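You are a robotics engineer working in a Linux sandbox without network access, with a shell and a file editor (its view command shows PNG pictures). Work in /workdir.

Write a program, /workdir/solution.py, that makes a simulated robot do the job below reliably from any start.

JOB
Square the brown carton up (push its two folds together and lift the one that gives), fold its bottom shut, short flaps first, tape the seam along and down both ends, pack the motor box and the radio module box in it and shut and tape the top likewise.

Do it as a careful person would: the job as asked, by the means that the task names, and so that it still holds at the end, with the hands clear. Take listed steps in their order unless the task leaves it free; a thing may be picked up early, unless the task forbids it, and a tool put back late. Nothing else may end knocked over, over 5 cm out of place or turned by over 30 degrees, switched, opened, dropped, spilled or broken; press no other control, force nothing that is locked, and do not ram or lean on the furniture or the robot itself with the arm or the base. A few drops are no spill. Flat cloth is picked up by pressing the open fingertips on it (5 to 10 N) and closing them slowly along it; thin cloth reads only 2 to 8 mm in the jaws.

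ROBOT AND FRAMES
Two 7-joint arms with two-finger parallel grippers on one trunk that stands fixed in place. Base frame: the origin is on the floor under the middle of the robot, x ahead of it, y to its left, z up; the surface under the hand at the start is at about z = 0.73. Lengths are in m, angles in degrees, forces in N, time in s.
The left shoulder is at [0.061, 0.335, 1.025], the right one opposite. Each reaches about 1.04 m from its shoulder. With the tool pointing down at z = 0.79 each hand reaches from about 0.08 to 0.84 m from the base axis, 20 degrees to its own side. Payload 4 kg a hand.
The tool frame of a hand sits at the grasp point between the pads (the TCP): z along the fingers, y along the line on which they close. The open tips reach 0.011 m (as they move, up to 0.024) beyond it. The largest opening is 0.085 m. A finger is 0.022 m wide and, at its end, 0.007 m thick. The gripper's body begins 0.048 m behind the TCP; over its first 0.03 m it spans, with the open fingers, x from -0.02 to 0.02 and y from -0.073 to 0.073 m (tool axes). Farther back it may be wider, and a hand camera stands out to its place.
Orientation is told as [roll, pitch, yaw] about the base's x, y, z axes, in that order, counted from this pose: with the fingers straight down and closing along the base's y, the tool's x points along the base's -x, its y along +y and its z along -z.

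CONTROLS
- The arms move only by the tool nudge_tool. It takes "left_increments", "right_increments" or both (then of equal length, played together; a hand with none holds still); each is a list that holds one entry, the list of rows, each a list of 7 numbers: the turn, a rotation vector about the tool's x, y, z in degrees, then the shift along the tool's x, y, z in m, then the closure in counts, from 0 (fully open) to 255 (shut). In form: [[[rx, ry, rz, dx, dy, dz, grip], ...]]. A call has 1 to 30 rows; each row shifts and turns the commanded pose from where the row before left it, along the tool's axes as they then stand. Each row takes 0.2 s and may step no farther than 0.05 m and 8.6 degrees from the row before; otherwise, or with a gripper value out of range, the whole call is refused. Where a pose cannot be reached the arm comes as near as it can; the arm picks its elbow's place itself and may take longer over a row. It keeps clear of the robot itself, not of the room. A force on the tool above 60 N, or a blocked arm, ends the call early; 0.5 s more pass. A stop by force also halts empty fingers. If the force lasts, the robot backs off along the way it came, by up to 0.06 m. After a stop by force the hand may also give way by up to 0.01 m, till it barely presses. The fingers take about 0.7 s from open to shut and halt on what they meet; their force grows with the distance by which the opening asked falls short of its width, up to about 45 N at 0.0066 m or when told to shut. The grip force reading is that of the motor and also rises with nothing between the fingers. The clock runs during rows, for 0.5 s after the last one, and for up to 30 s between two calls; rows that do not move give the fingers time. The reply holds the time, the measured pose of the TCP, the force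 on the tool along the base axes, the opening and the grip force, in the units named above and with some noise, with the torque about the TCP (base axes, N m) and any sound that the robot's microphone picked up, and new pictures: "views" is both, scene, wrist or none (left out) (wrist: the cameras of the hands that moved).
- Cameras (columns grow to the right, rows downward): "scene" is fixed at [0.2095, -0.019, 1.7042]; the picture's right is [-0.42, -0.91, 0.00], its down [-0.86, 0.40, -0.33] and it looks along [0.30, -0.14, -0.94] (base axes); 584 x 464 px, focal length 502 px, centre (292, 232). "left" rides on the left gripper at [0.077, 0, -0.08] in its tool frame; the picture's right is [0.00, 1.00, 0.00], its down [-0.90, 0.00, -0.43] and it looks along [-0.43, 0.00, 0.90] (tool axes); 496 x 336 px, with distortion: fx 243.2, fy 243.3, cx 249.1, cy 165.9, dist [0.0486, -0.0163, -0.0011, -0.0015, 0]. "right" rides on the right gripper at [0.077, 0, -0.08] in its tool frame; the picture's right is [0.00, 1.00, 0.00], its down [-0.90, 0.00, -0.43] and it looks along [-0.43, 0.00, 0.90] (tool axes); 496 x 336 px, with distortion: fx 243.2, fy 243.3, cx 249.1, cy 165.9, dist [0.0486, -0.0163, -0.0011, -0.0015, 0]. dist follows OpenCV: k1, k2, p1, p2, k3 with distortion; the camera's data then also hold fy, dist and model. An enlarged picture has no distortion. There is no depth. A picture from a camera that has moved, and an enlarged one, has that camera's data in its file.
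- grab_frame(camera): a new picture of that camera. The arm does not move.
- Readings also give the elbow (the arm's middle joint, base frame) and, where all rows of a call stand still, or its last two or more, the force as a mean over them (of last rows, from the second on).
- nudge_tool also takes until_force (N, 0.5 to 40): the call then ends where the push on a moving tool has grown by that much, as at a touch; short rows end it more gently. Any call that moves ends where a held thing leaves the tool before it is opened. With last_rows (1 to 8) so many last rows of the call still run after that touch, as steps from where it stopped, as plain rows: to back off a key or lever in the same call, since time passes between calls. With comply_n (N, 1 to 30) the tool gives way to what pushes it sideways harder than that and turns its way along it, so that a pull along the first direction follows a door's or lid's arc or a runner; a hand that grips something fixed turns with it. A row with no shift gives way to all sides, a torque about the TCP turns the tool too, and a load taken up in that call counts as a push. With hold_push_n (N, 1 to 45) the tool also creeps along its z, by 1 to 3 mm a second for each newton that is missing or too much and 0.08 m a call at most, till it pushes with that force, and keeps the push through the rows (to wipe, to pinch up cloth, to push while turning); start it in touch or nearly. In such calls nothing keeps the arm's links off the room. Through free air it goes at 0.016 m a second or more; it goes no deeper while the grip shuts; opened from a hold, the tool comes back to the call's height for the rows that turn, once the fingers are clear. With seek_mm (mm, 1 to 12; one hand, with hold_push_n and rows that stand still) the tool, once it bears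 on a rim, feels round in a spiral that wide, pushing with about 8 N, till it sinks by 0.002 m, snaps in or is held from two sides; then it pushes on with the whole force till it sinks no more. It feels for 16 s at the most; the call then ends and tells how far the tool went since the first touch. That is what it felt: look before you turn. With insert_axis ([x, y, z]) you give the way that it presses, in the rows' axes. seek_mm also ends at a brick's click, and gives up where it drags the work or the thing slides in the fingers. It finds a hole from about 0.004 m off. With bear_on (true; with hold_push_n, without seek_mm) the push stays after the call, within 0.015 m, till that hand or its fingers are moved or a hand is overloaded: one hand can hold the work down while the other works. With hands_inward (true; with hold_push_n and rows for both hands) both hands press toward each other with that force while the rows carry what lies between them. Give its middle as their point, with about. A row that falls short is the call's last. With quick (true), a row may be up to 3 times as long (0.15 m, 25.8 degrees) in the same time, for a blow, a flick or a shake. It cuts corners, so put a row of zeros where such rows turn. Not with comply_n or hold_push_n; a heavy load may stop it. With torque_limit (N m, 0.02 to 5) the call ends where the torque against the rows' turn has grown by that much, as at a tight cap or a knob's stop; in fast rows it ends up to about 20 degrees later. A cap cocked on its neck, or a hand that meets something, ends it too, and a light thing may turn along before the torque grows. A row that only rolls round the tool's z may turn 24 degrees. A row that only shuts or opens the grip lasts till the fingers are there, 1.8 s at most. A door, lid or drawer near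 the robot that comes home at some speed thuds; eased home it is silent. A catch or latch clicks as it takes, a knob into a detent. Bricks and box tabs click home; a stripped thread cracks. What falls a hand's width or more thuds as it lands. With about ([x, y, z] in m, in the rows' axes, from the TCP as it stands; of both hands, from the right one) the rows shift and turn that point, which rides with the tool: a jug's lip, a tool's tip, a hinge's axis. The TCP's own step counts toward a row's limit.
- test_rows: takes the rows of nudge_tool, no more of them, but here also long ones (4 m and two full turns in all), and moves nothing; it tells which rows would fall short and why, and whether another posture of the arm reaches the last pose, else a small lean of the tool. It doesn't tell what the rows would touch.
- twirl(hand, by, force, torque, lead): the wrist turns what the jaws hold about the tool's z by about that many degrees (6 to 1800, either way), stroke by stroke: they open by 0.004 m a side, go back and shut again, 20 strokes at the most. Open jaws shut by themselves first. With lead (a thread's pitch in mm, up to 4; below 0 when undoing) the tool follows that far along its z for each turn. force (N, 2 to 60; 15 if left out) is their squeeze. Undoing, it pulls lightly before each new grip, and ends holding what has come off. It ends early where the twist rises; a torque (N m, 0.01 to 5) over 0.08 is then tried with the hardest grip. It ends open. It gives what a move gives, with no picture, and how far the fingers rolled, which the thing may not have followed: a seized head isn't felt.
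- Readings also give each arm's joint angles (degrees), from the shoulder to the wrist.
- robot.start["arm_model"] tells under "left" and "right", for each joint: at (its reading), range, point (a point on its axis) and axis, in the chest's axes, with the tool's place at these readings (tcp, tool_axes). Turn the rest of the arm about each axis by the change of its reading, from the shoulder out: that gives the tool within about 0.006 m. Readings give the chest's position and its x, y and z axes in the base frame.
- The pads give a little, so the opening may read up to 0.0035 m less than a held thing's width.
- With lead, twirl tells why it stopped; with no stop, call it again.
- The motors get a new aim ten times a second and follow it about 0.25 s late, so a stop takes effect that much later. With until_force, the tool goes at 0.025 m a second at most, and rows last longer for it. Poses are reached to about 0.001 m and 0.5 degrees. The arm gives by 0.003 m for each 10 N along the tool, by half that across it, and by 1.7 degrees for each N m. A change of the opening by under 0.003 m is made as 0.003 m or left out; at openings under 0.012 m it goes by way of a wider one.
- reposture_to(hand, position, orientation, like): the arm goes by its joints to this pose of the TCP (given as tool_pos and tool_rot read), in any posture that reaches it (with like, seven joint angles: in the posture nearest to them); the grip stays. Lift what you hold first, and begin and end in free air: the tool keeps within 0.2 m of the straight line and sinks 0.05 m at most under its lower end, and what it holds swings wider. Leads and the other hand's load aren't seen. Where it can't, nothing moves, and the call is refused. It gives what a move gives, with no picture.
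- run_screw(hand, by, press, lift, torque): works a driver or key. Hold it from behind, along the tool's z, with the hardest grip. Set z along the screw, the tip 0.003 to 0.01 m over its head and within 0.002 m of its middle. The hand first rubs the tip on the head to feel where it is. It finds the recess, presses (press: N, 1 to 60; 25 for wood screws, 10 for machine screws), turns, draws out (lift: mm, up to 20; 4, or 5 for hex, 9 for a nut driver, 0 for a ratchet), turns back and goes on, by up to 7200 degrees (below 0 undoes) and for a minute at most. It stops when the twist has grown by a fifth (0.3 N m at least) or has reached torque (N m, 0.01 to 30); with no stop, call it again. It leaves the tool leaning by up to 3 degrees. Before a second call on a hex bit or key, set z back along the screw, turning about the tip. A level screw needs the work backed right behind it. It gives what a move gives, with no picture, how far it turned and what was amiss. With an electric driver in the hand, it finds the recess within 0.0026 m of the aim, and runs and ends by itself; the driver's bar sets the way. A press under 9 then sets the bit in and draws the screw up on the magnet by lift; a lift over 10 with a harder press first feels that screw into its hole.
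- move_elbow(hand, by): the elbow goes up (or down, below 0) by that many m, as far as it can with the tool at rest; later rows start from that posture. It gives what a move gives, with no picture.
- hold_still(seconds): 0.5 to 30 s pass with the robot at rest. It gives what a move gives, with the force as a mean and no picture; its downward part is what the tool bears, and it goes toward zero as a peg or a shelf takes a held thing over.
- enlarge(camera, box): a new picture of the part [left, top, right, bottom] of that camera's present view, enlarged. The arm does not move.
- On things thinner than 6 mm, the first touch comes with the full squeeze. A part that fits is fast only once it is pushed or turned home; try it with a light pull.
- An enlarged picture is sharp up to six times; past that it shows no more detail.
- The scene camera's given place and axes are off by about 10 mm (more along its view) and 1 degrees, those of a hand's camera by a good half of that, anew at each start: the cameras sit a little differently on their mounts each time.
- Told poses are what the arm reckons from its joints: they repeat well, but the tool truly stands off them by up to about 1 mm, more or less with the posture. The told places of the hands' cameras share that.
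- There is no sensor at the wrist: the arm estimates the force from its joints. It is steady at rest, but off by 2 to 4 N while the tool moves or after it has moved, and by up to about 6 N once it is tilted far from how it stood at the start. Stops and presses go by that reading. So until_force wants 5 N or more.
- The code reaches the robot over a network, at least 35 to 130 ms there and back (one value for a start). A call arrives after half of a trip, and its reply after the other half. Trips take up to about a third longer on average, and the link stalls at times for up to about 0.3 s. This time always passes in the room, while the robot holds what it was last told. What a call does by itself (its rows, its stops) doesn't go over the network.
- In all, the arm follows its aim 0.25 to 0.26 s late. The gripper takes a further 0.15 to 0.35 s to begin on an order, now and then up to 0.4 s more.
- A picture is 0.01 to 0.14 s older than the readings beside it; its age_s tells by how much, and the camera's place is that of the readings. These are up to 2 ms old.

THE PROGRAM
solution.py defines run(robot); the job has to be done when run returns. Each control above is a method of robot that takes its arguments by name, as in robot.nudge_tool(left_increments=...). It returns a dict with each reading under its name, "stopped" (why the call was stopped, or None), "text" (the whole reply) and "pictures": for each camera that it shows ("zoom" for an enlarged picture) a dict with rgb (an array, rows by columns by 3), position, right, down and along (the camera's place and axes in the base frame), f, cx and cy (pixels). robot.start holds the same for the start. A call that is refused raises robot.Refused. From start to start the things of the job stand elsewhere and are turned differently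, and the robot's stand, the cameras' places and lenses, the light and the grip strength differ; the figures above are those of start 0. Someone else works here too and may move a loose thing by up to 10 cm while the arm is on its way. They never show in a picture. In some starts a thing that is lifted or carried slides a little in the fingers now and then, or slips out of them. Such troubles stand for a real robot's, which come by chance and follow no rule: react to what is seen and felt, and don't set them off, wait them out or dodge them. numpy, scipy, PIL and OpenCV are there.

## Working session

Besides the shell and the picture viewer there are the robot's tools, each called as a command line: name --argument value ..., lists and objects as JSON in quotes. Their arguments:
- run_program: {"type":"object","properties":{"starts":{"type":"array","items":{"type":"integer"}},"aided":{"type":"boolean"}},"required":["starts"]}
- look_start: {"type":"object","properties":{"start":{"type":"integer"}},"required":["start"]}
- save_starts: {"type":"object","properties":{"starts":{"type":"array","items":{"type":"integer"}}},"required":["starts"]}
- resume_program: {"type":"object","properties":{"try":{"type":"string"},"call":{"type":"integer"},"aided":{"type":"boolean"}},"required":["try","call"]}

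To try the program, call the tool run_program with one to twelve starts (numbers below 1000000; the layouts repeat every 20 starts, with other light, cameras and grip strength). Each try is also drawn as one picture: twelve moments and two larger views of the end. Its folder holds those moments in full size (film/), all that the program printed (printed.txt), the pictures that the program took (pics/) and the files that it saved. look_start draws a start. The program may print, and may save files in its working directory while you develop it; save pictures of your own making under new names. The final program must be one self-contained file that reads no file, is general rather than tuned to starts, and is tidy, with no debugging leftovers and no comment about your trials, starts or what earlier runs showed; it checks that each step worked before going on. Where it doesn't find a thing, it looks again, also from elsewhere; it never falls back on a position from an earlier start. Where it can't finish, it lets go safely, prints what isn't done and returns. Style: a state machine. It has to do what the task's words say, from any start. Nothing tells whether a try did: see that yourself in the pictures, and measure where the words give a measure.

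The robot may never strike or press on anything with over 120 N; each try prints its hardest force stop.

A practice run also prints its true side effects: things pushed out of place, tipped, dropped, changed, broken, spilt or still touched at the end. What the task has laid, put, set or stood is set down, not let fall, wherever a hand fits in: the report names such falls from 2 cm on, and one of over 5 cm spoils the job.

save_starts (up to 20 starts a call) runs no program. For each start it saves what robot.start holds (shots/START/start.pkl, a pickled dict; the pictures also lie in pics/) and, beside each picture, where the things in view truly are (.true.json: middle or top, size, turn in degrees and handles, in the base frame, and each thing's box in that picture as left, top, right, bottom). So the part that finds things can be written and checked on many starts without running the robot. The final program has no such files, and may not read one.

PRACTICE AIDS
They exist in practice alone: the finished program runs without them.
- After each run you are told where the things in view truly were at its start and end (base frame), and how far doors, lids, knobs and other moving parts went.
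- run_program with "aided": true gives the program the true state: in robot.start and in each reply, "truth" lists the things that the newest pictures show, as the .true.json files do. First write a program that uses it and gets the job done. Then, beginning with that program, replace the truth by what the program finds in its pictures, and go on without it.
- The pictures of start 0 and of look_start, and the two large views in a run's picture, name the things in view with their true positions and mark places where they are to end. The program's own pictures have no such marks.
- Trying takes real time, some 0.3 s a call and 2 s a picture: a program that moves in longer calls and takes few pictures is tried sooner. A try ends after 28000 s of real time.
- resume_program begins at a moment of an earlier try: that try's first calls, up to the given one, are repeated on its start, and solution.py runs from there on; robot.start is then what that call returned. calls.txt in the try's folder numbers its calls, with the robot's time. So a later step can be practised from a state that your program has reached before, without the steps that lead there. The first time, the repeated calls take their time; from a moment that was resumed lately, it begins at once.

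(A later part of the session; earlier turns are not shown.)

```bash
cd /workdir; cat dev/hook.py dev/x.py dev/ed.py; ls runs | tail -5; cat runs/053*/printed.txt | cut -c1-200 | tail -80
```

```text
# ---- DEV HOOK
import pickle as _pk, traceback as _tb, time as _time, os as _os
np.set_printoptions(precision=3, suppress=True, linewidth=200)
_VERBOSE=True; _T={}; _LOG=[]; _N=[0]; _FRESH=set()
import sys as _sys, types as _types
_m=_types.ModuleType('sol'); _sys.modules['sol']=_m
for _c in (Place,Camera,Bench,Pose): _c.__module__='sol'; setattr(_m,_c.__name__,_c)
class _Spy:
    def __init__(s,r):
        s._r=r; s.start=dict(r.start); s.Refused=r.Refused; s.note(r.start)
        if s.start['time_s']>0.5:
            z=_pk.load(open('/workdir/shots/0/start.pkl','rb')); s.start.setdefault('arm_model',z['arm_model']); s.start.update(pictures=z['pictures'])
            s.start.setdefault('chest position',z['chest position'])
    def note(s,r):
        t=r.get('truth')
        if t:
            t=t['things'] if isinstance(t,dict) else t
            _T.update({x['name']:x for x in t}); _FRESH.update(x['name'] for x in t)
    def __getattr__(s,n):
        def f(**k):
            _N[0]+=1; r=getattr(s._r,n)(**k); s.note(r)
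            if n=='reposture_to': print(f'      [{_N[0]}] reposture',k['hand'],[int(q) for q in r[k['hand']+'_joint angles']])
            if n=='grab_frame': _LOG.append((_N[0],k['camera'],r['pictures'][k['camera']]))
            for l in r['text'].split('\n'):
                if 'short by' in l or (l.startswith('heard') and set(l[7:].split(', '))-{'rip'}): print(f'      [{_N[0]}]',l[:150])
            if r.get('stopped'): print(f'      [{_N[0]}] stop:',r['stopped'][:130])
            return r
        return f
def _truth(kind):
    if kind.name in BOXES: t=_T[kind.name]; return vec(*t['centre']),t['yaw'],90
    if kind is GUN: t=_T['red tape gun']; return vec(*t['centre'])+spin(Z,t['yaw'])@vec(-0.047,-0.017,0),t['yaw'],360
    t=_T['brown carton']
    if kind is FLAT: return vec(*t['centre'])+0.07*heading(t['yaw']),t['yaw'],360
    if 'brown carton back wall' in _T and 'brown carton back wall' in _FRESH: return (vec(*t['centre'])+vec(*_T['brown carton back wall']['centre']))/2,t['yaw'],90
    return vec(*t['centre']),t['yaw'],90
def _flaps(): return ' '.join(sorted(''.join(w[0] for w in k.split()[2:]).upper()+f"{t['now']:.0f}" for k,t in _T.items() if 'now' in t and k in _FRESH))
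_recognise=recognise
def recognise(views,kinds,place,radius=0.13):
    t0=_time.process_time(); s=_recognise(views,kinds,place,radius); e=''
    try: c,y,p=_truth(s.kind); e=f"err {(1000*(s.place.centre-c))[:2].round(1)} {wrap(s.place.yaw-y,p):.1f} "+(_flaps() if len(s.angles) and (s.score<0.8 or _VERBOSE) else '')
    except KeyError: pass
    print(f"   [{_N[0]}] saw {s.kind.name} {s.place.centre[:2]} {s.place.yaw:.1f} {s.angles.round(0)} q={s.score:.2f} moved {1000*np.linalg.norm(s.place.centre-place.centre):.0f} {e} ({_time.process_time()-t0:.1f}s)")
    _FRESH.clear(); return s
def _wrap_state(name):
    f=getattr(Job,name)
    def g(self):
        a=self.arms; print(f"   [{_N[0]}] t={a.reading['time_s']:.0f}",*[[int(q) for q in a.reading[h+'_joint angles']] for h in SIDE])
        try: _pk.dump({k:v for k,v in self.__dict__.items() if k not in('robot','arms')}|{'state':name},open(f'job_{_N[0]}.pkl','wb'))
        except Exception as e: print('pickle',e)
        try: r=f(self)
        except Setback as e:
            print('      at',[(x.name,x.lineno) for x in _tb.extract_tb(e.__traceback__)[1:4]],*[(a.measured(h).point,[int(q) for q in a.reading[h+'_joint angles']]) for h in SIDE]); raise
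        if name=='survey':
            b=self.bench; print('   cams',*[(c.error*[1000,1000,1000,1,1,1,1]).round(1) for c in self.cameras.values()]); print(f'   edge {b.edge:.3f} leaflet',b.leaflet.centre[:2],b.leaflet.yaw,round(b.leaflet_half_width,3),'cloth',None if b.cloth is None else b.cloth.ravel(),'flat',b.flat_place.centre[:2],'site',b.site.centre[:2],b.site.yaw,round(b.margin(b.site),3))
        if name=='tape': print('   heard',{k:a.heard.count(k) for k in set(a.heard)})
        return r
    setattr(Job,name,g)
for _s in State:
    if hasattr(Job,_s.name.lower()): _wrap_state(_s.name.lower())
_run=run
def _show(a,tag=''):
    print('     ',tag,*[f"{h[0]} lag {(1000*a.lag(h)).round(1)} F {a.force(h).round(1)} w {a.measured(h).width}" for h in SIDE],_flaps())
def _resumed(robot,run,n):
    job=Job(robot); d=_pk.load(open(f'/workdir/runs/{run}/job_{n}.pkl','rb')); st=d.pop('state'); job.__dict__.update(d); _N[0]=n
    if job.bench: job.arms.evasion=lambda hand,pose: job.bench.evasion(pose,hand=='right' and hand in job.arms.carrying)
    for h in SIDE:
        if job.arms.aim[h].width>0.083: job.arms.aim[h]=job.arms.aim[h].opened(OPEN)
    return job,State[st.upper()]
def run(robot):
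    try:
        if 'experiment' in globals(): experiment(_Spy(robot))
        else: _run(_Spy(robot))
    finally: _pk.dump(_LOG,open('views.pkl','wb')); _pk.dump(_ROWS,open('rows.pkl','wb'))
_move=Arms.move
def _move2(self,paths,step=0.04,turn=8.0,rest=0,touch=None):
    r=_move(self,paths,step,turn,rest,touch)
    if max(np.linalg.norm(self.lag(h)) for h in paths)>0.006 or max(np.linalg.norm(self.force(h)) for h in paths)>9:
        fr=_sys._getframe(1); print(f'      [{_N[0]}] {fr.f_code.co_name}',*[f"{h[0]} lag {(1000*self.lag(h)).round(0)} F {self.force(h).round(0)}" for h in paths])
    return r
Arms.move=_move2
_still=still_there
def still_there(views,sighting):
    ex=fo=0
    for view in views:
        o=Outline(view,sighting.solids); ex+=len(o.pixels); d=np.linalg.norm(view.position-np.vstack(sighting.solids),axis=1).min()
        o.snap(view.mask(sighting.kind.colours),round(0.007*view.focal[0]/max(d,0.1))); fo+=len(o.pixels)
    print(f'      [{_N[0]}] confirm {sighting.kind.name} {fo}/{ex}'); return _still(views,sighting)
_ROWS=[]; _play=Arms._play
def _play2(self,rows,limits):
    before={h:(tuple(self.aim[h]),self.reading[h+'_joint angles']) for h in SIDE}; _play(self,rows,limits)
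    _ROWS.append((_N[0],before,[{h:tuple(p) for h,p in r.items()} for r in rows],{h:self.reading[h+'_joint angles'] for h in SIDE},self.reading['stopped']))
    for h in rows[0]:
        q=self.reading[h+'_joint angles']
        if self.reading[h+'_elbow'][2]<0.98 or abs(q[5])>112 or max(abs(q[i]) for i in(0,2,4,6))>168: print(f'      [{_N[0]}] joints',h,[int(x) for x in q],'elbow',self.reading[h+'_elbow'])
Arms._play=_play2

def _state(job,robot,tag,save=False):
    a=job.arms; top=job.carton.level(TOP[job.upright]); B=spin(Z,top.yaw); _FRESH.clear(); pic=robot.grab_frame(camera='scene')
    m=a.measured('right'); roller=top.local(m.point+m.axes@ROLLER); t=_T['brown carton']; c=top.local(vec(*t['centre']))
    slope=math.degrees(math.atan2(-m.axes[2,0],m.axes[:,0]@top.e))
    print(tag,'roller',(1000*roller).round(1),round(slope,1),'FR',(a.force('right')@B).round(1),'M',(vec(*a.reading['right_moment'])@B).round(2),'FL',(a.force('left')@B).round(1),'wall',(1000*c).round(),t['yaw'],'gun',(1000*top.local(vec(*_T['red tape gun']['centre']))).round(),a.heard,_flaps() if save else ''); a.heard.clear()
def experiment(robot):
    job,st=_resumed(robot,'053_start0',173); arms=job.arms
    top=Place(vec(0.4705,-0.138,TOP[False]),15); arms.rise(1.0)
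    def S(tag,pic=False):
        _FRESH.clear(); robot.grab_frame(camera='scene'); B=spin(Z,top.yaw)
        if pic: job.snap()
        print(tag,'wall',(1000*top.local(vec(*_T['brown carton']['centre']))).round(),*[f"{h[0]} {(1000*top.local(arms.measured(h).point)).round()} F {(arms.force(h)@B).round(1)}" for h in SIDE],_flaps())
    arms.travel({"right": long_flap_pose(top, "right", -25).shifted(0.06 * Z - 0.05 * top.n)})
    arms.travel({"left": keeping_pose(top, 0.1)})
    for d in(0.024,0.032,0.04,0.048,0.056):
        arms.move({"left": keeping_pose(top, -d)}, step=0.008, rest=2); S(d)
        if arms.force('left')[2]>20: break
    arms.move({"left": keeping_pose(top, 0.1)}, step=0.02, rest=2); S('up')
def sub(f,a,b,n=1):
    f='/workdir/'+f if not f.startswith('/') else f
    s=open(f).read(); assert s.count(a)>=1,(f,a); assert n==0 or s.count(a)==1,('multi',f,a); s=s.replace(a,b); open(f,'w').write(s)
A,B,C,D,E,F,G=['src/'+x+'.py' for x in 'a_head b_arms c_vision d_models e_poses f_bench g_job'.split()]
052_start0
053_start0
054_start0
055_start0
056_start0
      [527] sweep l lag [-1.  3.  2.] F [-0.  2. -0.] r lag [-3.  2. -2.] F [-0.  1.  0.]
   [529] saw upturned carton [ 0.252 -0.136] -49.4 [89. 90. 90. 90.] q=0.17 moved 42 err [30.6 28.3] 39.6 BBF86 BTF5 BW91 FBF86 FTF0 LBF89 LTF1 LW89 RTF-0 (1.0s)
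      [530] sweep l lag [0. 3. 1.] F [0. 2. 1.] r lag [-3.  2. -1.] F [-0. -0.  0.]
      [531] sweep l lag [0. 4. 1.] F [ 0.  0. -0.] r lag [-3.  2. -1.] F [-0.  0. -0.]
      [532] sweep l lag [0. 3. 2.] F [-1.  0. -0.] r lag [-4.  2. -1.] F [-0.  0. -0.]
      [533] sweep l lag [1. 3. 2.] F [ 0. -0.  0.] r lag [-3.  2.  0.] F [-1.  1.  0.]
      [536] sweep l lag [-0.  3.  3.] F [1. 2. 0.] r lag [-3.  3. -1.] F [-0. -1. -0.]
      [539] sweep l lag [-1.  3.  2.] F [-1.  1. -1.] r lag [-3.  1. -1.] F [0. 1. 0.]
      [540] sweep l lag [-1.  3.  2.] F [-0.  1. -0.] r lag [-3.  2. -2.] F [ 1. -0. -1.]
      [541] sweep l lag [-1.  3.  2.] F [-1.  1. -0.] r lag [-3.  2. -2.] F [0. 1. 0.]
      [542] sweep l lag [0. 4. 1.] F [-1.  2.  1.] r lag [-3.  1. -2.] F [ 0.  1. -0.]
   [544] saw upturned carton [ 0.254 -0.141] -48.6 [91. 90. 90. 90.] q=0.28 moved 37 err [32.9 22.8] 40.4 BBF86 BTF5 BW91 FBF86 FTF0 LBF89 LTF1 LW89 RTF-0 (1.0s)
      [545] sweep l lag [0. 3. 2.] F [0. 1. 1.] r lag [-3.  1. -2.] F [-1. -1. -2.]
      [546] sweep l lag [1. 3. 1.] F [ 1.  3. -1.] r lag [-3.  2. -1.] F [-1. -0.  1.]
      [547] sweep l lag [1. 2. 1.] F [-1.  2. -0.] r lag [-3.  1. -0.] F [ 0.  1. -1.]
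      [548] sweep l lag [1. 3. 1.] F [-1.  1.  1.] r lag [-3.  2. -0.] F [-0.  1.  1.]
      [552] sweep l lag [-1.  2.  2.] F [-0.  1.  1.] r lag [-4.  1. -1.] F [-1.  1. -0.]
      [555] sweep l lag [-1.  2.  3.] F [1. 3. 2.] r lag [-3.  2. -1.] F [-1.  0. -0.]
      [556] sweep l lag [-1.  3.  2.] F [-0.  2.  0.] r lag [-3.  1. -1.] F [-2.  0.  1.]
      [557] sweep l lag [-1.  3.  2.] F [0. 2. 0.] r lag [-3.  1. -2.] F [ 0.  1. -0.]
      [558] sweep l lag [-1.  3.  2.] F [ 0.  2. -1.] r lag [-3.  2. -2.] F [0. 0. 1.]
   [560] saw upturned carton [ 0.267 -0.174] -1.7 [90. 90. 90. 90.] q=0.13 moved 8 err [46.2 -9.5] -2.7 BBF86 BTF5 BW91 FBF86 FTF0 LBF89 LTF1 LW89 RTF-0 (1.0s)
      [561] sweep l lag [-0.  3.  1.] F [ 0.  2. -1.] r lag [-3.  1. -2.] F [ 0.  1. -0.]
      [562] sweep l lag [0. 3. 2.] F [-0.  1.  0.] r lag [-3.  1. -1.] F [ 0. -1. -1.]
      [563] sweep l lag [-0.  3.  1.] F [0. 1. 1.] r lag [-3.  2. -1.] F [-0.  1.  0.]
      [564] sweep l lag [1. 2. 1.] F [ 0.  0. -0.] r lag [-3.  2. -0.] F [-0.  0. -0.]
      [567] sweep l lag [-1.  3.  3.] F [-0.  1.  0.] r lag [-2.  3. -2.] F [-1.  1. -0.]
      at [('check_tape', 1422), ('see_carton', 1097), ('see', 1093)] (array([ 0.465, -0.013,  1.093]), [47, 30, 14, 56, -7, 92, 70]) (array([ 0.463, -0.351,  1.088]), [-8, 12, -5, 84, 0, 82, 107])
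setback: the upturned carton was not recognised
      [570] rise l lag [-1.  3.  2.] F [0. 2. 0.] r lag [-3.  2. -2.] F [-1.  1. -0.]
      [571] sweep l lag [1. 1. 1.] F [0. 1. 1.] r lag [-3.  2. -1.] F [-1.  1.  0.]
      [572] sweep l lag [2. 2. 0.] F [0. 1. 1.] r lag [-2.  2. -1.] F [-1.  1.  1.]
check the tape
   [572] t=926 [21, 12, 36, 91, -8, 78, 46] [-2, 11, 4, 91, -1, 77, 37]
      [573] sweep l lag [1. 2. 2.] F [ 0.  1. -1.] r lag [-3.  2. -1.] F [-0.  0. -1.]
      [575] sweep l lag [-0.  1.  3.] F [ 1.  2. -1.] r lag [-3.  2. -0.] F [-0.  1.  0.]
   [578] saw upturned carton [ 0.303 -0.153] -89.3 [91. 90. 90. 90.] q=0.05 moved 169 err [82.2 11.2] -0.3 BBF86 BTF5 BW91 FBF86 FTF0 LBF89 LTF1 LW89 (1.1s)
      [579] sweep l lag [-0.  3.  3.] F [ 0.  2. -2.] r lag [-3.  2.  0.] F [-1.  2. -1.]
      [580] sweep l lag [1. 2. 2.] F [ 1.  2. -2.] r lag [-4.  2. -0.] F [0. 0. 0.]
      [581] sweep l lag [1. 2. 2.] F [-0.  1.  0.] r lag [-3.  1. -1.] F [-1.  0. -1.]
      [582] sweep l lag [1. 2. 1.] F [ 1.  1. -0.] r lag [-4.  2. -1.] F [-1.  0. -0.]
      [585] sweep l lag [0. 3. 3.] F [-0.  1.  0.] r lag [-3.  2. -1.] F [-0.  0.  0.]
      [588] sweep l lag [-1.  3.  1.] F [-1.  2.  0.] r lag [-3.  1. -1.] F [-0. -1.  0.]
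      [589] sweep l lag [-2.  3.  2.] F [-2.  2. -0.] r lag [-3.  1. -2.] F [0. 1. 0.]
      [590] sweep l lag [-1.  3.  2.] F [0. 3. 1.] r lag [-3.  1. -1.] F [0. 2. 1.]
      [591] sweep l lag [0. 4. 2.] F [ 1.  2. -1.] r lag [-3.  2. -2.] F [ 1.  2. -1.]
   [593] saw upturned carton [ 0.251 -0.136] -49.6 [89. 90. 92. 90.] q=0.17 moved 42 err [30.4 27.7] 39.4 BBF86 BTF5 BW91 FBF86 FTF0 LBF89 LTF1 LW89 RTF-0 (0.6s)
      [594] sweep l lag [-0.  3.  2.] F [-1.  1. -1.] r lag [-3.  2. -2.] F [-1.  1.  1.]
      [595] sweep l lag [0. 4. 1.] F [-0.  1.  0.] r lag [-3.  1. -1.] F [-1.  1. -0.]
      [596] sweep l lag [1. 3. 1.] F [ 0.  0. -0.] r lag [-3.  1. -0.] F [-1.  0. -0.]
      [597] sweep l lag [2. 3. 2.] F [-1.  0. -1.] r lag [-4.  2. -1.] F [-1.  0. -1.]
      [600] sweep l lag [-0.  4.  4.] F [-0.  2. -1.] r lag [-3.  2. -1.] F [-1.  1.  0.]
      [603] sweep l lag [-1.  3.  2.] F [ 1.  2. -0.] r lag [-3.  2. -2.] F [-1.  1. -2.]
      [604] sweep l lag [-1.  3.  2.] F [0. 1. 0.] r lag [-3.  1. -2.] F [0. 1. 0.]
      [605] sweep l lag [-1.  3.  2.] F [-0.  2. -1.] r lag [-3.  2. -2.] F [-0.  2.  0.]
      [606] sweep l lag [-1.  4.  2.] F [-1.  2. -2.] r lag [-3.  2. -2.] F [-2.  2. -1.]
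   [608] saw upturned carton [ 0.254 -0.141] -48.5 [91. 90. 90. 90.] q=0.27 moved 37 err [33.  23.4] 40.5 BBF85 BTF5 BW91 FBF85 FTF0 LBF89 LTF1 LW89 RTF-0 (0.7s)
      [609] sweep l lag [-0.  4.  2.] F [ 0.  2. -1.] r lag [-3.  3. -2.] F [ 1.  0. -0.]
      [610] sweep l lag [1. 3. 1.] F [-1.  1.  0.] r lag [-3.  2. -1.] F [ 0. -0.  0.]
      [611] sweep l lag [1. 3. 1.] F [-1.  2.  1.] r lag [-3.  2. -1.] F [-2.  1.  0.]
      [612] sweep l lag [1. 3. 1.] F [-1.  0.  0.] r lag [-3.  2. -0.] F [-1.  1. -0.]
      [615] sweep l lag [-1.  3.  2.] F [-1.  2. -0.] r lag [-3.  1. -1.] F [-2.  1.  1.]
      [618] sweep l lag [-1.  3.  2.] F [-0.  2. -0.] r lag [-3.  2. -2.] F [-1.  2. -0.]
      [619] sweep l lag [-1.  3.  2.] F [1. 3. 0.] r lag [-3.  2. -2.] F [-0.  0.  0.]
      [620] sweep l lag [-1.  3.  2.] F [-1.  2. -0.] r lag [-3.  2. -2.] F [-1.  1.  0.]
      [621] sweep l lag [-1.  4.  2.] F [-0.  3. -0.] r lag [-4.  2. -3.] F [1. 0. 1.]
   [623] saw upturned carton [ 0.252 -0.136] -48.3 [88. 90. 91. 90.] q=0.23 moved 42 err [30.9 28.1] 40.7 BBF85 BTF5 BW91 FBF85 FTF0 LBF89 LTF1 LW89 RTF-0 (0.7s)
      [624] sweep l lag [-0.  4.  2.] F [-1.  1. -1.] r lag [-3.  3. -3.] F [-1.  1.  0.]
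      [625] sweep l lag [0. 4. 2.] F [-2.  1.  0.] r lag [-4.  2. -2.] F [-1.  1. -0.]
      [626] sweep l lag [1. 3. 1.] F [-1.  1. -1.] r lag [-3.  2. -1.] F [ 0.  0. -0.]
      [627] sweep l lag [1. 3. 1.] F [ 1.  1. -0.] r lag [-3.  3. -1.] F [-1.  2.  1.]
      [630] sweep l lag [-0.  3.  3.] F [-1.  2. -1.] r lag [-4.  3. -2.] F [0. 0. 0.]
      at [('check_tape', 1422), ('see_carton', 1097), ('see', 1093)] (array([ 0.466, -0.013,  1.094]), [45, 30, 11, 56, -6, 92, 69]) (array([ 0.462, -0.351,  1.089]), [-16, 13, -16, 84, 3, 82, 104])
setback: the upturned carton was not recognised
      [633] rise l lag [-2.  3.  2.] F [-0.  2. -1.] r lag [-4.  2. -2.] F [ 0.  0. -0.]
      [634] sweep l lag [-0.  3.  2.] F [0. 1. 0.] r lag [-3.  1. -2.] F [-0.  1.  0.]
      [635] sweep l lag [ 2.  4. -0.] F [ 0. -0.  0.] r lag [-4.  2. -2.] F [-1.  1.  1.]
      [636] rise l lag [2. 3. 0.] F [ 0. -0.  0.] r lag [-4.  2. -2.] F [-1.  1.  1.]
      [637] sweep l lag [2. 3. 0.] F [ 0. -0. -0.] r lag [-4.  2. -2.] F [-1.  1.  1.]
not done: check the tape, turn the carton upright, pack the boxes, fold the short flaps at the top, fold the long flaps at the top, tape the seam at the top, check the tape at the top
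```

```bash
cd /workdir; cat dev/c2.py dev/c3.py; cat runs/053*/printed.txt | cut -c1-220 | head -110
```

```text
SIDE={'left':1,'right':-1}
I=np.interp
class Car:
    def __init__(s,x,y,yaw,top):
        s.c=V(x,y,top); s.yaw=yaw; s.e=rot(Z,yaw)@X; s.n=np.cross(Z,s.e); s.B=np.column_stack([s.e,s.n,Z])
    def at(s,a,b,z): return s.c+s.B@V(a,b,z)
def touch(P,m,R,g):
    return P+m*(0.011*abs(R[:,0]@m)+(width_of(g)/2+0.007)*abs(R[:,1]@m))-tip_of(g)*R[:,2],R,g
def leaning(out,lean): return framex(-Z*cosd(lean)-out*sind(lean),out)
def flap_point(hinge,out,a,r):
    m=out*cosd(a)+Z*sind(a); return hinge+r*(Z*cosd(a)-out*sind(a))+0.002*m,m
def raised(pose,d): return (pose[0]+d,)+tuple(pose[1:])
def short_pose(k,h,a):
    o=SIDE[h]*k.e; R=rot(o,-I(a,[0,70,130],[22,8,4]))@leaning(o,I(a,[0,60,125],[14,14,8]))
    return touch(*flap_point(k.at(SIDE[h]*0.102,0,-0.0055),o,a,I(a,[60,125],[0.05,0.045])),R,255)
def long_pose(k,h,a,s,r,lean,g):
    o=SIDE[h]*k.n
    return touch(*flap_point(k.at(s,SIDE[h]*0.072,-0.0015),o,a,r),leaning(o,lean),g)
def true_car(b,top):
    t=b.truth['brown carton']; y=(t['yaw']+90)%180-90; k=Car(*t['centre'][:2],y,top)
    sg=1 if (rot(Z,t['yaw'])@X)@k.e<0 else -1
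    if top<0.86: sg=-sg
    k.c=k.c-sg*0.072*k.n; print('    car',k.c,y); return k
def shut_flaps(b,k):
    def rep(tag): b.show(tag); b.parts()
    for h in SIDE: travel(b,h,*raised(short_pose(k,h,-25),0.05*Z))
    both=lambda al:{h:[short_pose(k,h,a) for a in al] for h in SIDE}
    b.move(**both(np.arange(-25,123,7)),hold=2,views='scene'); b.parts()
    b.move(**both(np.arange(112,50,-12)))
    b.move(**{h:[raised(short_pose(k,h,52),0.07*Z+0.03*SIDE[h]*k.e),raised(short_pose(k,h,52),0.07*Z+0.03*SIDE[h]*k.e+0.14*SIDE[h]*k.n)] for h in SIDE},views='scene'); b.parts()
    keep=lambda z: touch(k.at(0,0.03,z),Z,leaning(k.n,0),0)
    lp=lambda h,a: long_pose(k,h,a,0.0,I(a,[0,45,80],[0.064,0.046,0.042]),30,0)
    travel(b,'right',*raised(lp('right',-25),0.06*Z-0.05*k.n))
    travel(b,'left',*keep(0.1))
    b.move(left=[keep(0.04),keep(-0.024)],step=0.008,hold=2,views='scene'); b.parts()
    b.move(right=[lp('right',a) for a in np.arange(-25,66,5)],hold=2,views='scene'); b.parts()
    b.move(left=[keep(0.1),raised(lp('left',-25),0.06*Z+0.01*k.n)],views='scene'); b.parts()
    b.move(left=[lp('left',a) for a in np.arange(-25,66,5)],hold=1,views='scene'); b.parts()
    b.move(**{h:[lp(h,a) for a in np.arange(70,96,5)] for h in SIDE},hold=2,views='scene'); rep('long')
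    b.move(**{h:[lp(h,a) for a in np.arange(85,20,-10)]+[raised(lp(h,25),0.08*Z+0.06*SIDE[h]*k.n)] for h in SIDE},views='scene'); b.parts()
def straddle(k,z): return touch(k.at(-0.075,0,z),Z,framex(-Z*cosd(10)+k.e*sind(10),k.e),grip_of(0.06))
def beside(k,z,y=0.053): return touch(k.at(0.02,y,z),Z,leaning(k.n,30),0)
def tape(b,k,g0,gyaw):
    u=-k.e; B=k.B
    def look(tag):
        r=b.r; print(tag,r['time_s'],'FR',(b.force('right')@B).round(1),'M',(V(*r['right_moment'])@B).round(2),'w',r['right_grip_width'],'FL',(b.force('left')@B).round(1),'roller',(roller_now(b)-k.c)@B,[l for l in r['text'].split('\n') if 'heard' in l]); b.parts()
    G=rot(Z,gyaw); p=g0+G@GRIP_P; R=G@GRIP_R
    travel(b,'right',p+0.15*Z,R,grip_of(0.06))
    travel(b,'left',*straddle(k,0.09)); b.move(left=[straddle(k,0.05),straddle(k,-0.005)],step=0.006,hold=2,views='scene'); look('hold')
    b.move(right=[(p,),(None,None,255)],step=0.02,hold=4)
    gt=lambda s,z,phi,y=0: gun_tool(k.at(s,y,z),u,phi)
    via=[(p+0.12*Z,R),(V(0.47,-0.42,0.93),rot(Z,k.yaw)@GRIP_R),(V(0.48,-0.33,1.06),gt(0,0,40)[1])]
    b.move(right=via+[gt(0.135,0.04,88,-0.12),gt(0.135,0.03,88),gt(0.128,-0.06,88)],step=0.025,turn=6,views='scene'); look('ready')
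    b.move(right=gt(0.109,-0.06,88),step=0.004,hold=2,views='scene'); look('press')
    b.move(right=[gt(0.109,-0.004,88),gt(0.107,0.006,88),gt(0.1,0.012,89),gt(0.09,0.0095,90),gt(0.04,0.0095,95)],step=0.005,hold=2,views='scene'); look('top')
    b.move(left=[straddle(k,0.03),raised(straddle(k,0.06),0.14*k.n)],step=0.02); travel(b,'left',*beside(k,0.04,0.09))
    b.move(left=[beside(k,0.01),beside(k,-0.006)],step=0.005,hold=2,views='scene'); look('beside')
    b.move(right=[gt(0.0,0.009,75),gt(-0.05,0.008,55),gt(-0.098,0.008,38)],step=0.006,turn=3,hold=1,views='scene'); look('end')
    b.move(right=[gt(-0.107,0.006,38),gt(-0.1125,0.0,38),gt(-0.113,-0.008,38)],step=0.003,hold=1,views='scene'); look('corner')
    b.move(right=[gt(-0.111,-0.025,38),gt(-0.110,-0.06,38)],step=0.005,hold=1,views='scene'); look('down')
    b.move(right=[gt(-0.112,-0.06,46),gt(-0.115,-0.06,55)],turn=3,hold=1,views='scene'); look('cut')
    b.move(right=[gt(-0.135,-0.06,55),gt(-0.135,0.04,55,-0.06)]+via[::-1]+[(p+0.01*Z,)],step=0.025,turn=6); look('back')
    b.move(right=[(p+0.0005*Z,),(None,None,grip_of(0.06))],step=0.003,hold=3); b.move(right=(p+0.15*Z,),left=beside(k,0.1,0.15),views='scene'); b.parts(); gun_in_hand(b)
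def pinch2(c,n,a,gap,tilt=None):
    x=rot(n,a)@np.cross(n,Z); tilt=22*max(0,-sind(a)) if tilt is None else tilt
    return {h:touch(c+s*n*gap,s*n,framex(-s*n*cosd(tilt)-x*sind(tilt),x),grip_of(0.055)) for h,s in SIDE.items()}
def roll_over(b,c0,yaw0,a0,a1,corners,xy,yaw1):
    """corners: (along e, up) of the outline, from the pinch point"""
    n0=rot(Z,yaw0)@Y; n1=rot(Z,yaw1)@Y; hw=0.0735
    o=pinch2(c0+0.16*Z,n0,a0,hw+0.06)
    for h in SIDE: travel(b,h,*o[h])
    b.move(**path([pinch2(c0,n0,a0,hw+0.03),pinch2(c0,n0,a0,hw+0.012)]),step=0.025)
    b.move(**pinch2(c0,n0,a0,hw-0.005),step=0.003,hold=2,views='scene'); b.show('pinch'); b.parts()
    low=lambda d: -min(-s*sind(d)+z*cosd(d) for s,z in corners)
    w=[]
    for t in np.linspace(0,1,19):
        d=(a1-a0)*t; c=V(*(c0[:2]*(1-t)+t*np.array(xy)),TZ+low(d)+0.012)
        w.append(pinch2(c,rot(Z,yaw0*(1-t)+yaw1*t)@Y,a0+d,hw-0.005))
    b.move(**path(w),step=0.015,turn=6,views='scene'); b.show('turned'); b.parts()
    c1=c-0.012*Z
    b.move(**path([pinch2(c1,n1,a1,hw-0.005),pinch2(c1,n1,a1,hw+0.01)]),step=0.003)
    b.move(**path([pinch2(c1+0.03*Z,n1,a1,hw+0.04),pinch2(c1+0.16*Z,n1,a1,hw+0.06)]),views='scene'); b.parts()
    return c1
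def rolled(k,s,z,beta,phi,N):
    """roller pressed with N on the outline point (s,z), whose normal stands beta degrees from e toward up"""
    n=V(cosd(beta),sind(beta)); P=V(s,z)+0.012*n
    d=0.1885*V(cosd(phi),-sind(phi))-0.0335*V(sind(phi),cosd(phi)); t=V(-d[1],d[0])
    P=P-N*(V(0.0011,0.0005)*n+0.05*(t@n)*t)
    return gun_tool(k.at(P[0],0,P[1]),-k.e,phi)
def tape(b,k,g0,gyaw,N=6.0):
    u=-k.e; B=k.B
    def look(tag):
        r=b.r; print(tag,r['time_s'],'FR',(b.force('right')@B).round(1),'M',(V(*r['right_moment'])@B).round(2),'w',r['right_grip_width'],'FL',(b.force('left')@B).round(1),'roller',((roller_now(b)-k.c)@B).round(3),*gun_true(b,k.c,k.e),b.heard)
    G=rot(Z,gyaw); p=g0+G@GRIP_P; R=G@GRIP_R
    travel(b,'right',p+0.15*Z,R,grip_of(0.06))
    travel(b,'left',*straddle(k,0.09)); b.move(left=[straddle(k,0.05),straddle(k,-0.009)],step=0.006,hold=2,views='scene'); look('hold')
    b.move(right=[(p,),(None,None,255)],step=0.02,hold=4)
    gt=lambda s,z,phi,y=0: gun_tool(k.at(s,y,z),u,phi)
    via=[(p+0.12*Z,R),(V(0.47,-0.42,0.93),rot(Z,k.yaw)@GRIP_R),(V(0.48,-0.33,1.06),gt(0,0,40)[1])]
    b.move(right=via+[gt(0.135,0.04,92,-0.12),gt(0.135,0.03,92),gt(0.128,-0.058,92)],step=0.025,turn=6,views='scene'); look('ready')
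    b.move(right=rolled(k,0.104,-0.058,0,92,N),step=0.004,hold=2,views='scene'); look('press')
    b.move(right=rolled(k,0.104,-0.005,0,92,N),step=0.005,views='scene'); look('up')
    b.move(right=[rolled(k,I(be,[0,90],[0.104,0.1]),I(be,[0,90],[-0.005,0]),be,92,N) for be in range(15,91,15)],step=0.005,views='scene'); look('corner')
    b.move(right=rolled(k,0.04,0,90,92,N+2),step=0.005,hold=2,views='scene'); look('top')
    b.move(left=[straddle(k,0.03),raised(straddle(k,0.06),0.14*k.n)],step=0.02); travel(b,'left',*beside(k,0.04,0.09))
    b.move(left=[beside(k,0.01),beside(k,-0.011)],step=0.005,hold=2,views='scene'); look('beside')
    b.move(right=[rolled(k,s,0,90,I(s,[-0.1,0.04],[28,92]),N+1) for s in np.arange(0.03,-0.101,-0.01)],step=0.006,turn=3,hold=1,views='scene'); look('end')
    b.move(right=[gt(-0.118,0.006,28),gt(-0.124,-0.002,28),gt(-0.124,-0.01,28),rolled(k,-0.104,-0.01,180,28,N+1.5)],step=0.004,hold=1,views='scene'); look('corner')
    b.move(right=rolled(k,-0.104,-0.058,180,28,N+1.5),step=0.005,hold=1,views='scene'); look('down')
    b.move(right=[rolled(k,-0.104,-0.058,180,46,N),rolled(k,-0.104,-0.058,180,56,N-2)],turn=3,hold=1,views='scene'); look('cut')
    b.move(right=[gt(-0.135,-0.06,55),gt(-0.135,0.04,55,-0.06)]+via[::-1]+[(p+0.01*Z,)],step=0.025,turn=6); look('back')
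    b.move(right=[(p+0.0005*Z,),(None,None,grip_of(0.06))],step=0.003,hold=3); b.move(right=(p+0.15*Z,),left=beside(k,0.1,0.15),views='scene'); b.parts(); gun_in_hand(b)
def pinch3(c,n,a,gap):
    x=rot(n,a)@np.cross(n,Z); t=24*cosd(a)
    return {h:touch(c+s*n*gap,s*n,rot(x,s*t)@framex(-s*n,x),255) for h,s in SIDE.items()}
def turn(b,c0,yaw0,a0,a1,c1,yaw1,high,hw=0.0735):
    n0=rot(Z,yaw0)@Y; n1=rot(Z,yaw1)@Y; sq=hw-0.006
    o=pinch3(c0+0.2*Z,n0,a0,hw+0.06)
    for h in SIDE: travel(b,h,*o[h])
    b.move(**path([pinch3(c0,n0,a0,hw+0.03),pinch3(c0,n0,a0,hw+0.012)]),step=0.025)
    b.move(**pinch3(c0,n0,a0,sq),step=0.003,hold=2,views='scene'); b.show('pinch'); b.parts()
    w=[pinch3(c0+0.02*Z,n0,a0,sq)]
    for t in np.linspace(0,1,31):
        c=c0*(1-t)+t*c1; c[2]=min(high,c0[2]+0.03+t*0.4,c1[2]+0.03+(1-t)*0.4)
        w.append(pinch3(c,rot(Z,yaw0*(1-t)+yaw1*t)@Y,a0+(a1-a0)*t,sq))
    b.move(**path(w[:17]),step=0.015,turn=7,views='scene'); b.show('half'); b.parts()
    b.move(**path(w[17:]),step=0.015,turn=7,views='scene'); b.show('turned'); b.parts()
    b.move(**path([pinch3(c1+0.008*Z,n1,a1,sq)]),step=0.01)
    b.move(**path([pinch3(c1,n1,a1,sq)]),step=0.003,hold=2,views='scene'); b.show('down'); b.parts()
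    b.move(**path([pinch3(c1,n1,a1,hw+0.01)]),step=0.003)
    b.move(**path([pinch3(c1+0.03*Z,n1,a1,hw+0.04),pinch3(c1+0.2*Z,n1,a1,hw+0.06)]),views='scene'); b.parts()

def pack(b,k,name,w,h,s,cam):
    m=b.truth[name]; c=V(*m['centre']); print(m)
    yaw=(m['yaw']-90)%180+90
    tip=lambda p,g: V(p[0],p[1],p[2]+tip_of(g))
    g1=grip_of(w-0.008); g0=grip_of(w+0.012); p=tip(V(c[0],c[1],TZ+h-0.02),grip_of(w))
    travel(b,'left',p+0.1*Z,down(yaw),0); b.move(left=[(p,),(None,None,g1)],step=0.02,hold=2); b.show('grip',['left'])
    q=k.at(s,0,0); q[2]=p[2]+0.008; R=framex(-Z,cam*k.e)
    b.move(left=[(V(p[0],p[1],0.84),),(V(0.62,0.15,0.96),)]); travel(b,'left',V(q[0],q[1],0.96),R)
    for z in(0.88,0.83,0.80,q[2]+0.006):
        b.move(left=(V(q[0],q[1],z),),step=0.015,views='both'); b.show('z',['left']); b.parts()
    b.move(left=(q,),step=0.002,hold=2); b.show('down',['left'])
    b.move(left=(None,None,g0),hold=2); b.move(left=(V(q[0],q[1],0.98),),step=0.02,views='both'); b.parts(); print(b.truth[name])
find the things
   [0] t=0 [8, 22, -32, 81, 12, 78, 139] [-43, 38, -85, 91, 38, 86, 135]
   [8] saw flat carton [ 0.433 -0.272] -88.1 [] q=0.90 moved 24 err [6.  1.7] -0.1  (1.4s)
   cams [-0.6 -1.1 -0.7 -0.  -0.5  0.3 -0. ] [-2.4  0.7 -0.   0.1 -0.4 -0.   0.3]
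   edge 0.290 leaflet [ 0.728 -0.278] -4 0.21 cloth [0.379 0.138 0.593 0.654] flat [ 0.46  -0.122] site [ 0.46 -0.14] 17 0.049
move the boxes out of the way
   [39] t=53 [-2, 11, 3, 90, 0, 77, 36] [-11, 17, 10, 108, -29, 62, -61]
   [46] saw motor box [0.495 0.078] -19.8 [] q=0.98 moved 5 err [-0.5 -1.5] 2.2  (0.1s)
      at [('clear', 1262), ('pick_box', 1220), ('take', 1148)] (array([0.495, 0.079, 0.769]), [30, 45, 1, 94, -1, 40, -8]) (array([ 0.45, -0.37,  1.06]), [-11, 12, -6, 90, 1, 77, 34])
setback: the motor box is not in the fingers
move the boxes out of the way
   [57] t=87 [1, 11, 9, 91, -1, 77, 38] [-11, 12, -6, 90, 1, 77, 34]
   [62] saw motor box [0.419 0.096] -24.7 [] q=0.98 moved 79 err [ 0.7 -1.3] 0.3  (0.1s)
   [68] saw motor box [0.418 0.096] -24.5 [] q=1.00 moved 1 err [-0.5 -0.7] 0.5  (0.1s)
   [85] saw radio module box [0.693 0.026] -81.1 [] q=0.77 moved 9 err [-0.1 -1. ] -0.1  (0.3s)
lay the flat carton ready
   [100] t=157 [26, 35, 24, 83, -16, 45, 0] [-11, 12, -6, 90, 1, 77, 34]
   [105] saw flat carton [ 0.427 -0.274] -88.2 [] q=0.92 moved 1 err [-0.1  0.4] -0.2  (0.2s)
      [110] confirm flat carton 494/495
      [112] align l lag [-0.  0.  5.] F [0. 3. 7.] r lag [1. 0. 6.] F [-2.  1. 13.]
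      [114] align l lag [-3.  0.  5.] F [-4.  2.  8.] r lag [2. 0. 6.] F [-4. -0. 16.]
square the carton up
   [115] t=186 [42, 39, 14, 89, -28, 53, -84] [18, 31, 18, 106, -29, 52, -52]
   [118] saw flat carton [ 0.459 -0.123] -88.9 [] q=0.96 moved 1 err [0.1 0.2] 0.1  (0.4s)
      [123] confirm flat carton 337/337
      [126] square l lag [ 2. 26. -4.] F [ 0. 39.  0.] r lag [  2. -23.  -1.] F [  0. -38.  -2.]
      [128] square l lag [-0. -0.  6.] F [-1.  3.  6.] r lag [ 1. -0. -1.] F [-1. -1. -2.]
      [131] square l lag [-0. -1.  9.] F [0. 1. 8.]
stand the carton bottom up
   [134] t=233 [45, 36, 2, 67, -17, 63, -38] [-29, 32, 15, 76, -24, 90, -41]
   [138] saw opened carton [ 0.46  -0.214] 1.5 [85.] q=0.92 moved 9 err [-0.6 -0.4] 0.5 BBF0 BTF0 BW95 FBF0 FTF0 LBF0 LTF0 LW85 RBF0 RTF0 RW85 (0.5s)
      [145] carry_carton l lag [0. 4. 2.] F [-0. 11.  1.] r lag [ 1. -4. -0.] F [-0. -9.  2.]
      [146] sweep l lag [1. 5. 1.] F [ 0. 10. -2.] r lag [ 2. -3. -1.] F [ 0. -7. -1.]
      [148] sweep l lag [1. 5. 1.] F [-1. 11. -2.] r lag [ 1. -4. -1.] F [-0. -9.  2.]
      [149] sweep l lag [ 1.  6. -0.] F [-0. 14. -4.] r lag [ 2. -5. -1.] F [  1. -11.   0.]
      [151] sweep l lag [-1.  4.  1.] F [-2. 10. -1.] r lag [ 2. -3. -1.] F [ 3. -7.  1.]
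      [152] carry_carton l lag [-1.  4.  1.] F [-2.  9.  0.] r lag [ 2. -3.  0.] F [ 2. -7.  1.]
fold the short flaps
   [157] t=276 [-4, 11, 2, 90, 0, 77, 36] [-20, 13, -9, 89, 2, 77, 40]
   [161] saw upturned carton [ 0.463 -0.139] 15.2 [2. 1. 2. 2.] q=0.75 moved 3 err [4.7 0.7] -0.8 BBF0 BTF0 BW86 FBF0 FTF0 LBF0 LTF0 LW94 RBF0 RTF0 RW94 (3.5s)
      [170] confirm upturned carton 250/258
      [171] fold_short l lag [-3. -1.  2.] F [-2. -1.  4.] r lag [4. 1. 1.] F [2. 1. 4.]
fold the long flaps
   [173] t=307 [39, 45, 5, 48, -16, 81, -49] [0, 17, -48, 103, 27, 68, 137]
   [180] saw upturned carton [ 0.47 -0.14] 13.1 [ 0. 60. -1. 60.] q=0.79 moved 7 err [-0.4 -2.6] -1.9 BBF0 BTF1 BW92 FBF0 FTF0 LBF56 LTF0 LW88 RBF63 RTF0 RW88 (14.4s)
      [185] confirm upturned carton 500/514
      [186] fold_long l lag [-0. -1.  4.] F [2. 0. 5.]
      [187] fold_long r lag [ 3. -2.  2.] F [ 1. -5.  4.]
      [189] stop: stopped in row 14 (left hand): the force on the tool passed its limit at 65 N (the readings are from after the stop); the commande
      at [('fold_long', 1352), ('_move2', 1540), ('move', 246)] (array([ 0.456, -0.063,  0.978]), [32, 24, -2, 96, -29, 41, -117]) (array([ 0.488, -0.205,  0.924]), [1, 29, 4, 97, -32, 64, -57])
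setback: an arm was stopped: stopped in row 14 (left hand): the force on the tool passed its limit at 65 N (the readings are from after the stop); the commanded pose is now the measured one
      [193] sweep l lag [-3.  2. -0.] F [-0.  2.  0.] r lag [ 0. -1. -0.] F [-1.  0. -1.]
fold the long flaps
   [194] t=359 [-9, 11, -4, 90, 1, 77, 34] [-10, 11, -5, 90, 1, 77, 34]
   [198] saw upturned carton [ 0.469 -0.12 ] 11.7 [ 3. 60.  0. 60.] q=0.81 moved 20 err [-0.  -1.4] -0.3 BBF3 BTF5 BW91 FBF1 FTF-0 LBF61 LTF1 LW89 RBF63 RTF-0 RW89 (3.8s)
      [202] confirm upturned carton 510/520
      [204] fold_long r lag [1. 0. 3.] F [0. 0. 7.]
      [206] fold_long l lag [ 2. -2.  4.] F [-1.  2.  7.]
      [207] fold_long l lag [ 2. -4.  4.] F [1. 1. 7.] r lag [1. 1. 4.] F [-0.  1.  8.]
tape the seam
   [209] t=395 [31, 14, 6, 98, -32, 52, -110] [-1, 23, 9, 85, -31, 84, -61]
   [212] saw upturned carton [ 0.468 -0.118] 11.4 [43. 69. 42. 70.] q=0.88 moved 3 err [ 0.2 -1.1] -0.6 BBF41 BTF5 BW91 FBF42 FTF1 LBF86 LTF0 LW89 RBF86 RTF-0 RW89 (0.9s)
   [217] saw tape gun [ 0.465 -0.648] -0.8 [] q=0.89 moved 56 err [ 0.6 -1.8] -0.8  (0.4s)
   [219] saw tape gun [ 0.466 -0.648] -0.5 [] q=0.81 moved 1 err [ 1.6 -1.6] -0.5  (0.1s)
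      [224] confirm tape gun 137/140
      [233] confirm upturned carton 151/155
      [237] run_gun l lag [ 2. -2.  7.] F [-1.  1. 11.]
      [238] roll r lag [ 4. -1.  0.] F [ 9.  1. -3.]
      [240] roll r lag [4. 0. 6.] F [11.  2.  7.]
      [241] heard: snap
      [241] stop: stopped in row 3 (left hand): the held thing left the tool; the commanded pose is now the measured one
   heard {'rip': 2, 'snap': 1}
check the tape
   [265] t=513 [9, 18, 3, 78, -39, 83, -86] [-35, 32, 5, 83, -3, 63, 40]
   [269] saw upturned carton [ 0.285 -0.182] -9.0 [92. 90. 88. 90.] q=0.13 moved 194 err [ 64.8 -16.7] -9.0 BBF89 BTF6 BW90 FBF89 FTF0 LBF90 LTF1 LW90 RBF90 (1.0s)
   [285] saw upturned carton [ 0.25  -0.137] -46.7 [88. 90. 92. 90.] q=0.16 moved 44 err [29.9 28.5] 43.3 BBF89 BTF6 BW90 FBF89 FTF0 LBF90 LTF1 LW90 RTF-0 (1.0s)
   [300] saw upturned carton [ 0.253 -0.141] -49.2 [91. 90. 90. 90.] q=0.28 moved 38 err [32.6 24.5] 40.8 BBF89 BTF6 BW90 FBF89 FTF0 LBF90 LTF1 LW90 RTF-0 (1.0s)
   [315] saw upturned carton [ 0.249 -0.137] -41.5 [86. 90. 87. 90.] q=0.30 moved 44 err [28.3 28.4] -42.5 BBF88 BTF6 BW90 FBF88 FTF0 LBF90 LTF1 LW90 RTF-0 (1.0s)
      at [('check_tape', 1422), ('see_carton', 1097), ('see', 1093)] (array([ 0.36 , -0.057,  1.081]), [51, 11, 20, 97, -38, 61, -100]) (array([ 0.338, -0.412,  1.078]), [-30, 11, 13, 97, -24, 97, -38])
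setback: the upturned carton was not recognised
check the tape
   [319] t=586 [12, 12, 23, 91, -5, 77, 42] [-15, 11, -12, 90, 2, 77, 33]
   [324] saw upturned carton [ 0.305 -0.156] -92.1 [91. 90. 90. 90.] q=0.06 moved 167 err [84.3  9. ] -3.1 BBF88 BTF6 BW90 FBF88 FTF0 LBF90 LTF1 LW90 RTF-0 (1.1s)
   [340] saw upturned carton [ 0.251 -0.137] -48.7 [89. 90. 90. 90.] q=0.16 moved 42 err [29.9 27.8] 40.3 BBF88 BTF6 BW90 FBF88 FTF0 LBF90 LTF1 LW90 RTF-0 (1.1s)
   [355] saw upturned carton [ 0.253 -0.144] -47.8 [91. 90. 91. 90.] q=0.26 moved 35 err [32.1 21.2] 41.2 BBF88 BTF6 BW90 FBF88 FTF0 LBF90 LTF1 LW90 RTF-0 (1.1s)
      [368] sweep l lag [-0.  3.  1.] F [-1.  1.  2.] r lag [-3.  1. -1.] F [1. 1. 1.]
   [370] saw upturned carton [ 0.271 -0.134] -71.5 [87. 90. 91. 90.] q=0.27 moved 46 err [50.1 30.9] 17.5 BBF88 BTF6 BW90 FBF88 FTF0 LBF90 LTF1 LW90 RTF-0 (1.0s)
      [371] sweep l lag [-0.  3.  2.] F [ 0.  2. -0.] r lag [-2. -0. -1.] F [-1.  0. -1.]
      [374] sweep l lag [1. 2. 0.] F [-0.  1. -0.] r lag [-3.  2. -0.] F [-0.  1.  1.]
      at [('check_tape', 1422), ('see_carton', 1097), ('see', 1093)] (array([ 0.465, -0.015,  1.092]), [45, 31, 10, 56, -5, 93, 68]) (array([ 0.463, -0.354,  1.09 ]), [-12, 12, -11, 84, 1, 82, 106])
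setback: the upturned carton was not recognised
check the tape
   [382] t=672 [21, 12, 35, 91, -8, 78, 45] [-6, 11, 0, 91, 0, 77, 36]
   [388] saw upturned carton [ 0.311 -0.153] -88.4 [90. 90. 90. 90.] q=0.05 moved 162 err [89.6 11. ] 0.6 BBF88 BTF6 BW90 FBF88 FTF0 LBF90 LTF1 LW90 (1.0s)
      [395] sweep l lag [0. 3. 2.] F [-1.  2. -1.] r lag [-2.  2. -0.] F [-1.  0.  1.]
      [401] sweep l lag [-0.  3.  1.] F [ 1.  2. -1.] r lag [-2. -0. -1.] F [1. 1. 1.]
   [403] saw upturned carton [ 0.251 -0.138] -49.1 [89. 90. 90. 90.] q=0.16 moved 41 err [30.2 26.8] 39.9 BBF88 BTF6 BW90 FBF88 FTF0 LBF90 LTF1 LW90 RTF-0 (0.9s)
      [405] sweep l lag [0. 3. 1.] F [-2.  1. -0.] r lag [-3.  1.  0.] F [ 0.  0. -1.]
      [410] sweep l lag [-0.  3.  3.] F [-1.  2. -1.] r lag [-2.  1. -0.] F [-0.  1.  0.]
      [416] sweep l lag [-1.  3.  1.] F [-0.  3. -0.] r lag [-3.  1. -1.] F [-1.  0.  0.]
   [418] saw upturned carton [ 0.254 -0.144] -48.6 [91. 90. 90. 90.] q=0.25 moved 34 err [32.8 20.4] 40.4 BBF87 BTF6 BW91 FBF87 FTF0 LBF90 LTF1 LW89 RTF-0 (1.1s)
      [425] sweep l lag [-1.  1.  1.] F [-0.  2. -1.] r lag [-3. -0. -0.] F [-1.  1. -0.]
      [430] sweep l lag [-0.  3.  1.] F [-0.  1.  1.] r lag [-3.  1. -1.] F [-0.  0.  1.]
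      [431] sweep l lag [-0.  3.  1.] F [ 0.  2. -0.] r lag [-3.  0. -2.] F [ 0.  1. -0.]
   [433] saw upturned carton [ 0.251 -0.138] -47.9 [88. 90. 90. 90.] q=0.24 moved 41 err [30.3 26.8] 41.1 BBF87 BTF5 BW91 FBF87 FTF0 LBF90 LTF1 LW89 RTF-0 (1.0s)
      [435] sweep l lag [0. 3. 1.] F [ 1.  1. -2.] r lag [-3.  1. -1.] F [-0.  1. -0.]
      [437] sweep l lag [ 2.  2. -0.] F [-0.  1. -0.] r lag [-3.  1.  0.] F [-1.  0. -0.]
      [440] sweep l lag [-0.  2.  1.] F [-2.  2.  0.] r lag [-3.  0. -1.] F [0. 2. 1.]
      at [('check_tape', 1422), ('see_carton', 1097), ('see', 1093)] (array([ 0.466, -0.014,  1.091]), [44, 30, 8, 56, -4, 92, 68]) (array([ 0.463, -0.354,  1.089]), [-19, 13, -20, 84, 4, 82, 104])
setback: the upturned carton was not recognised
```

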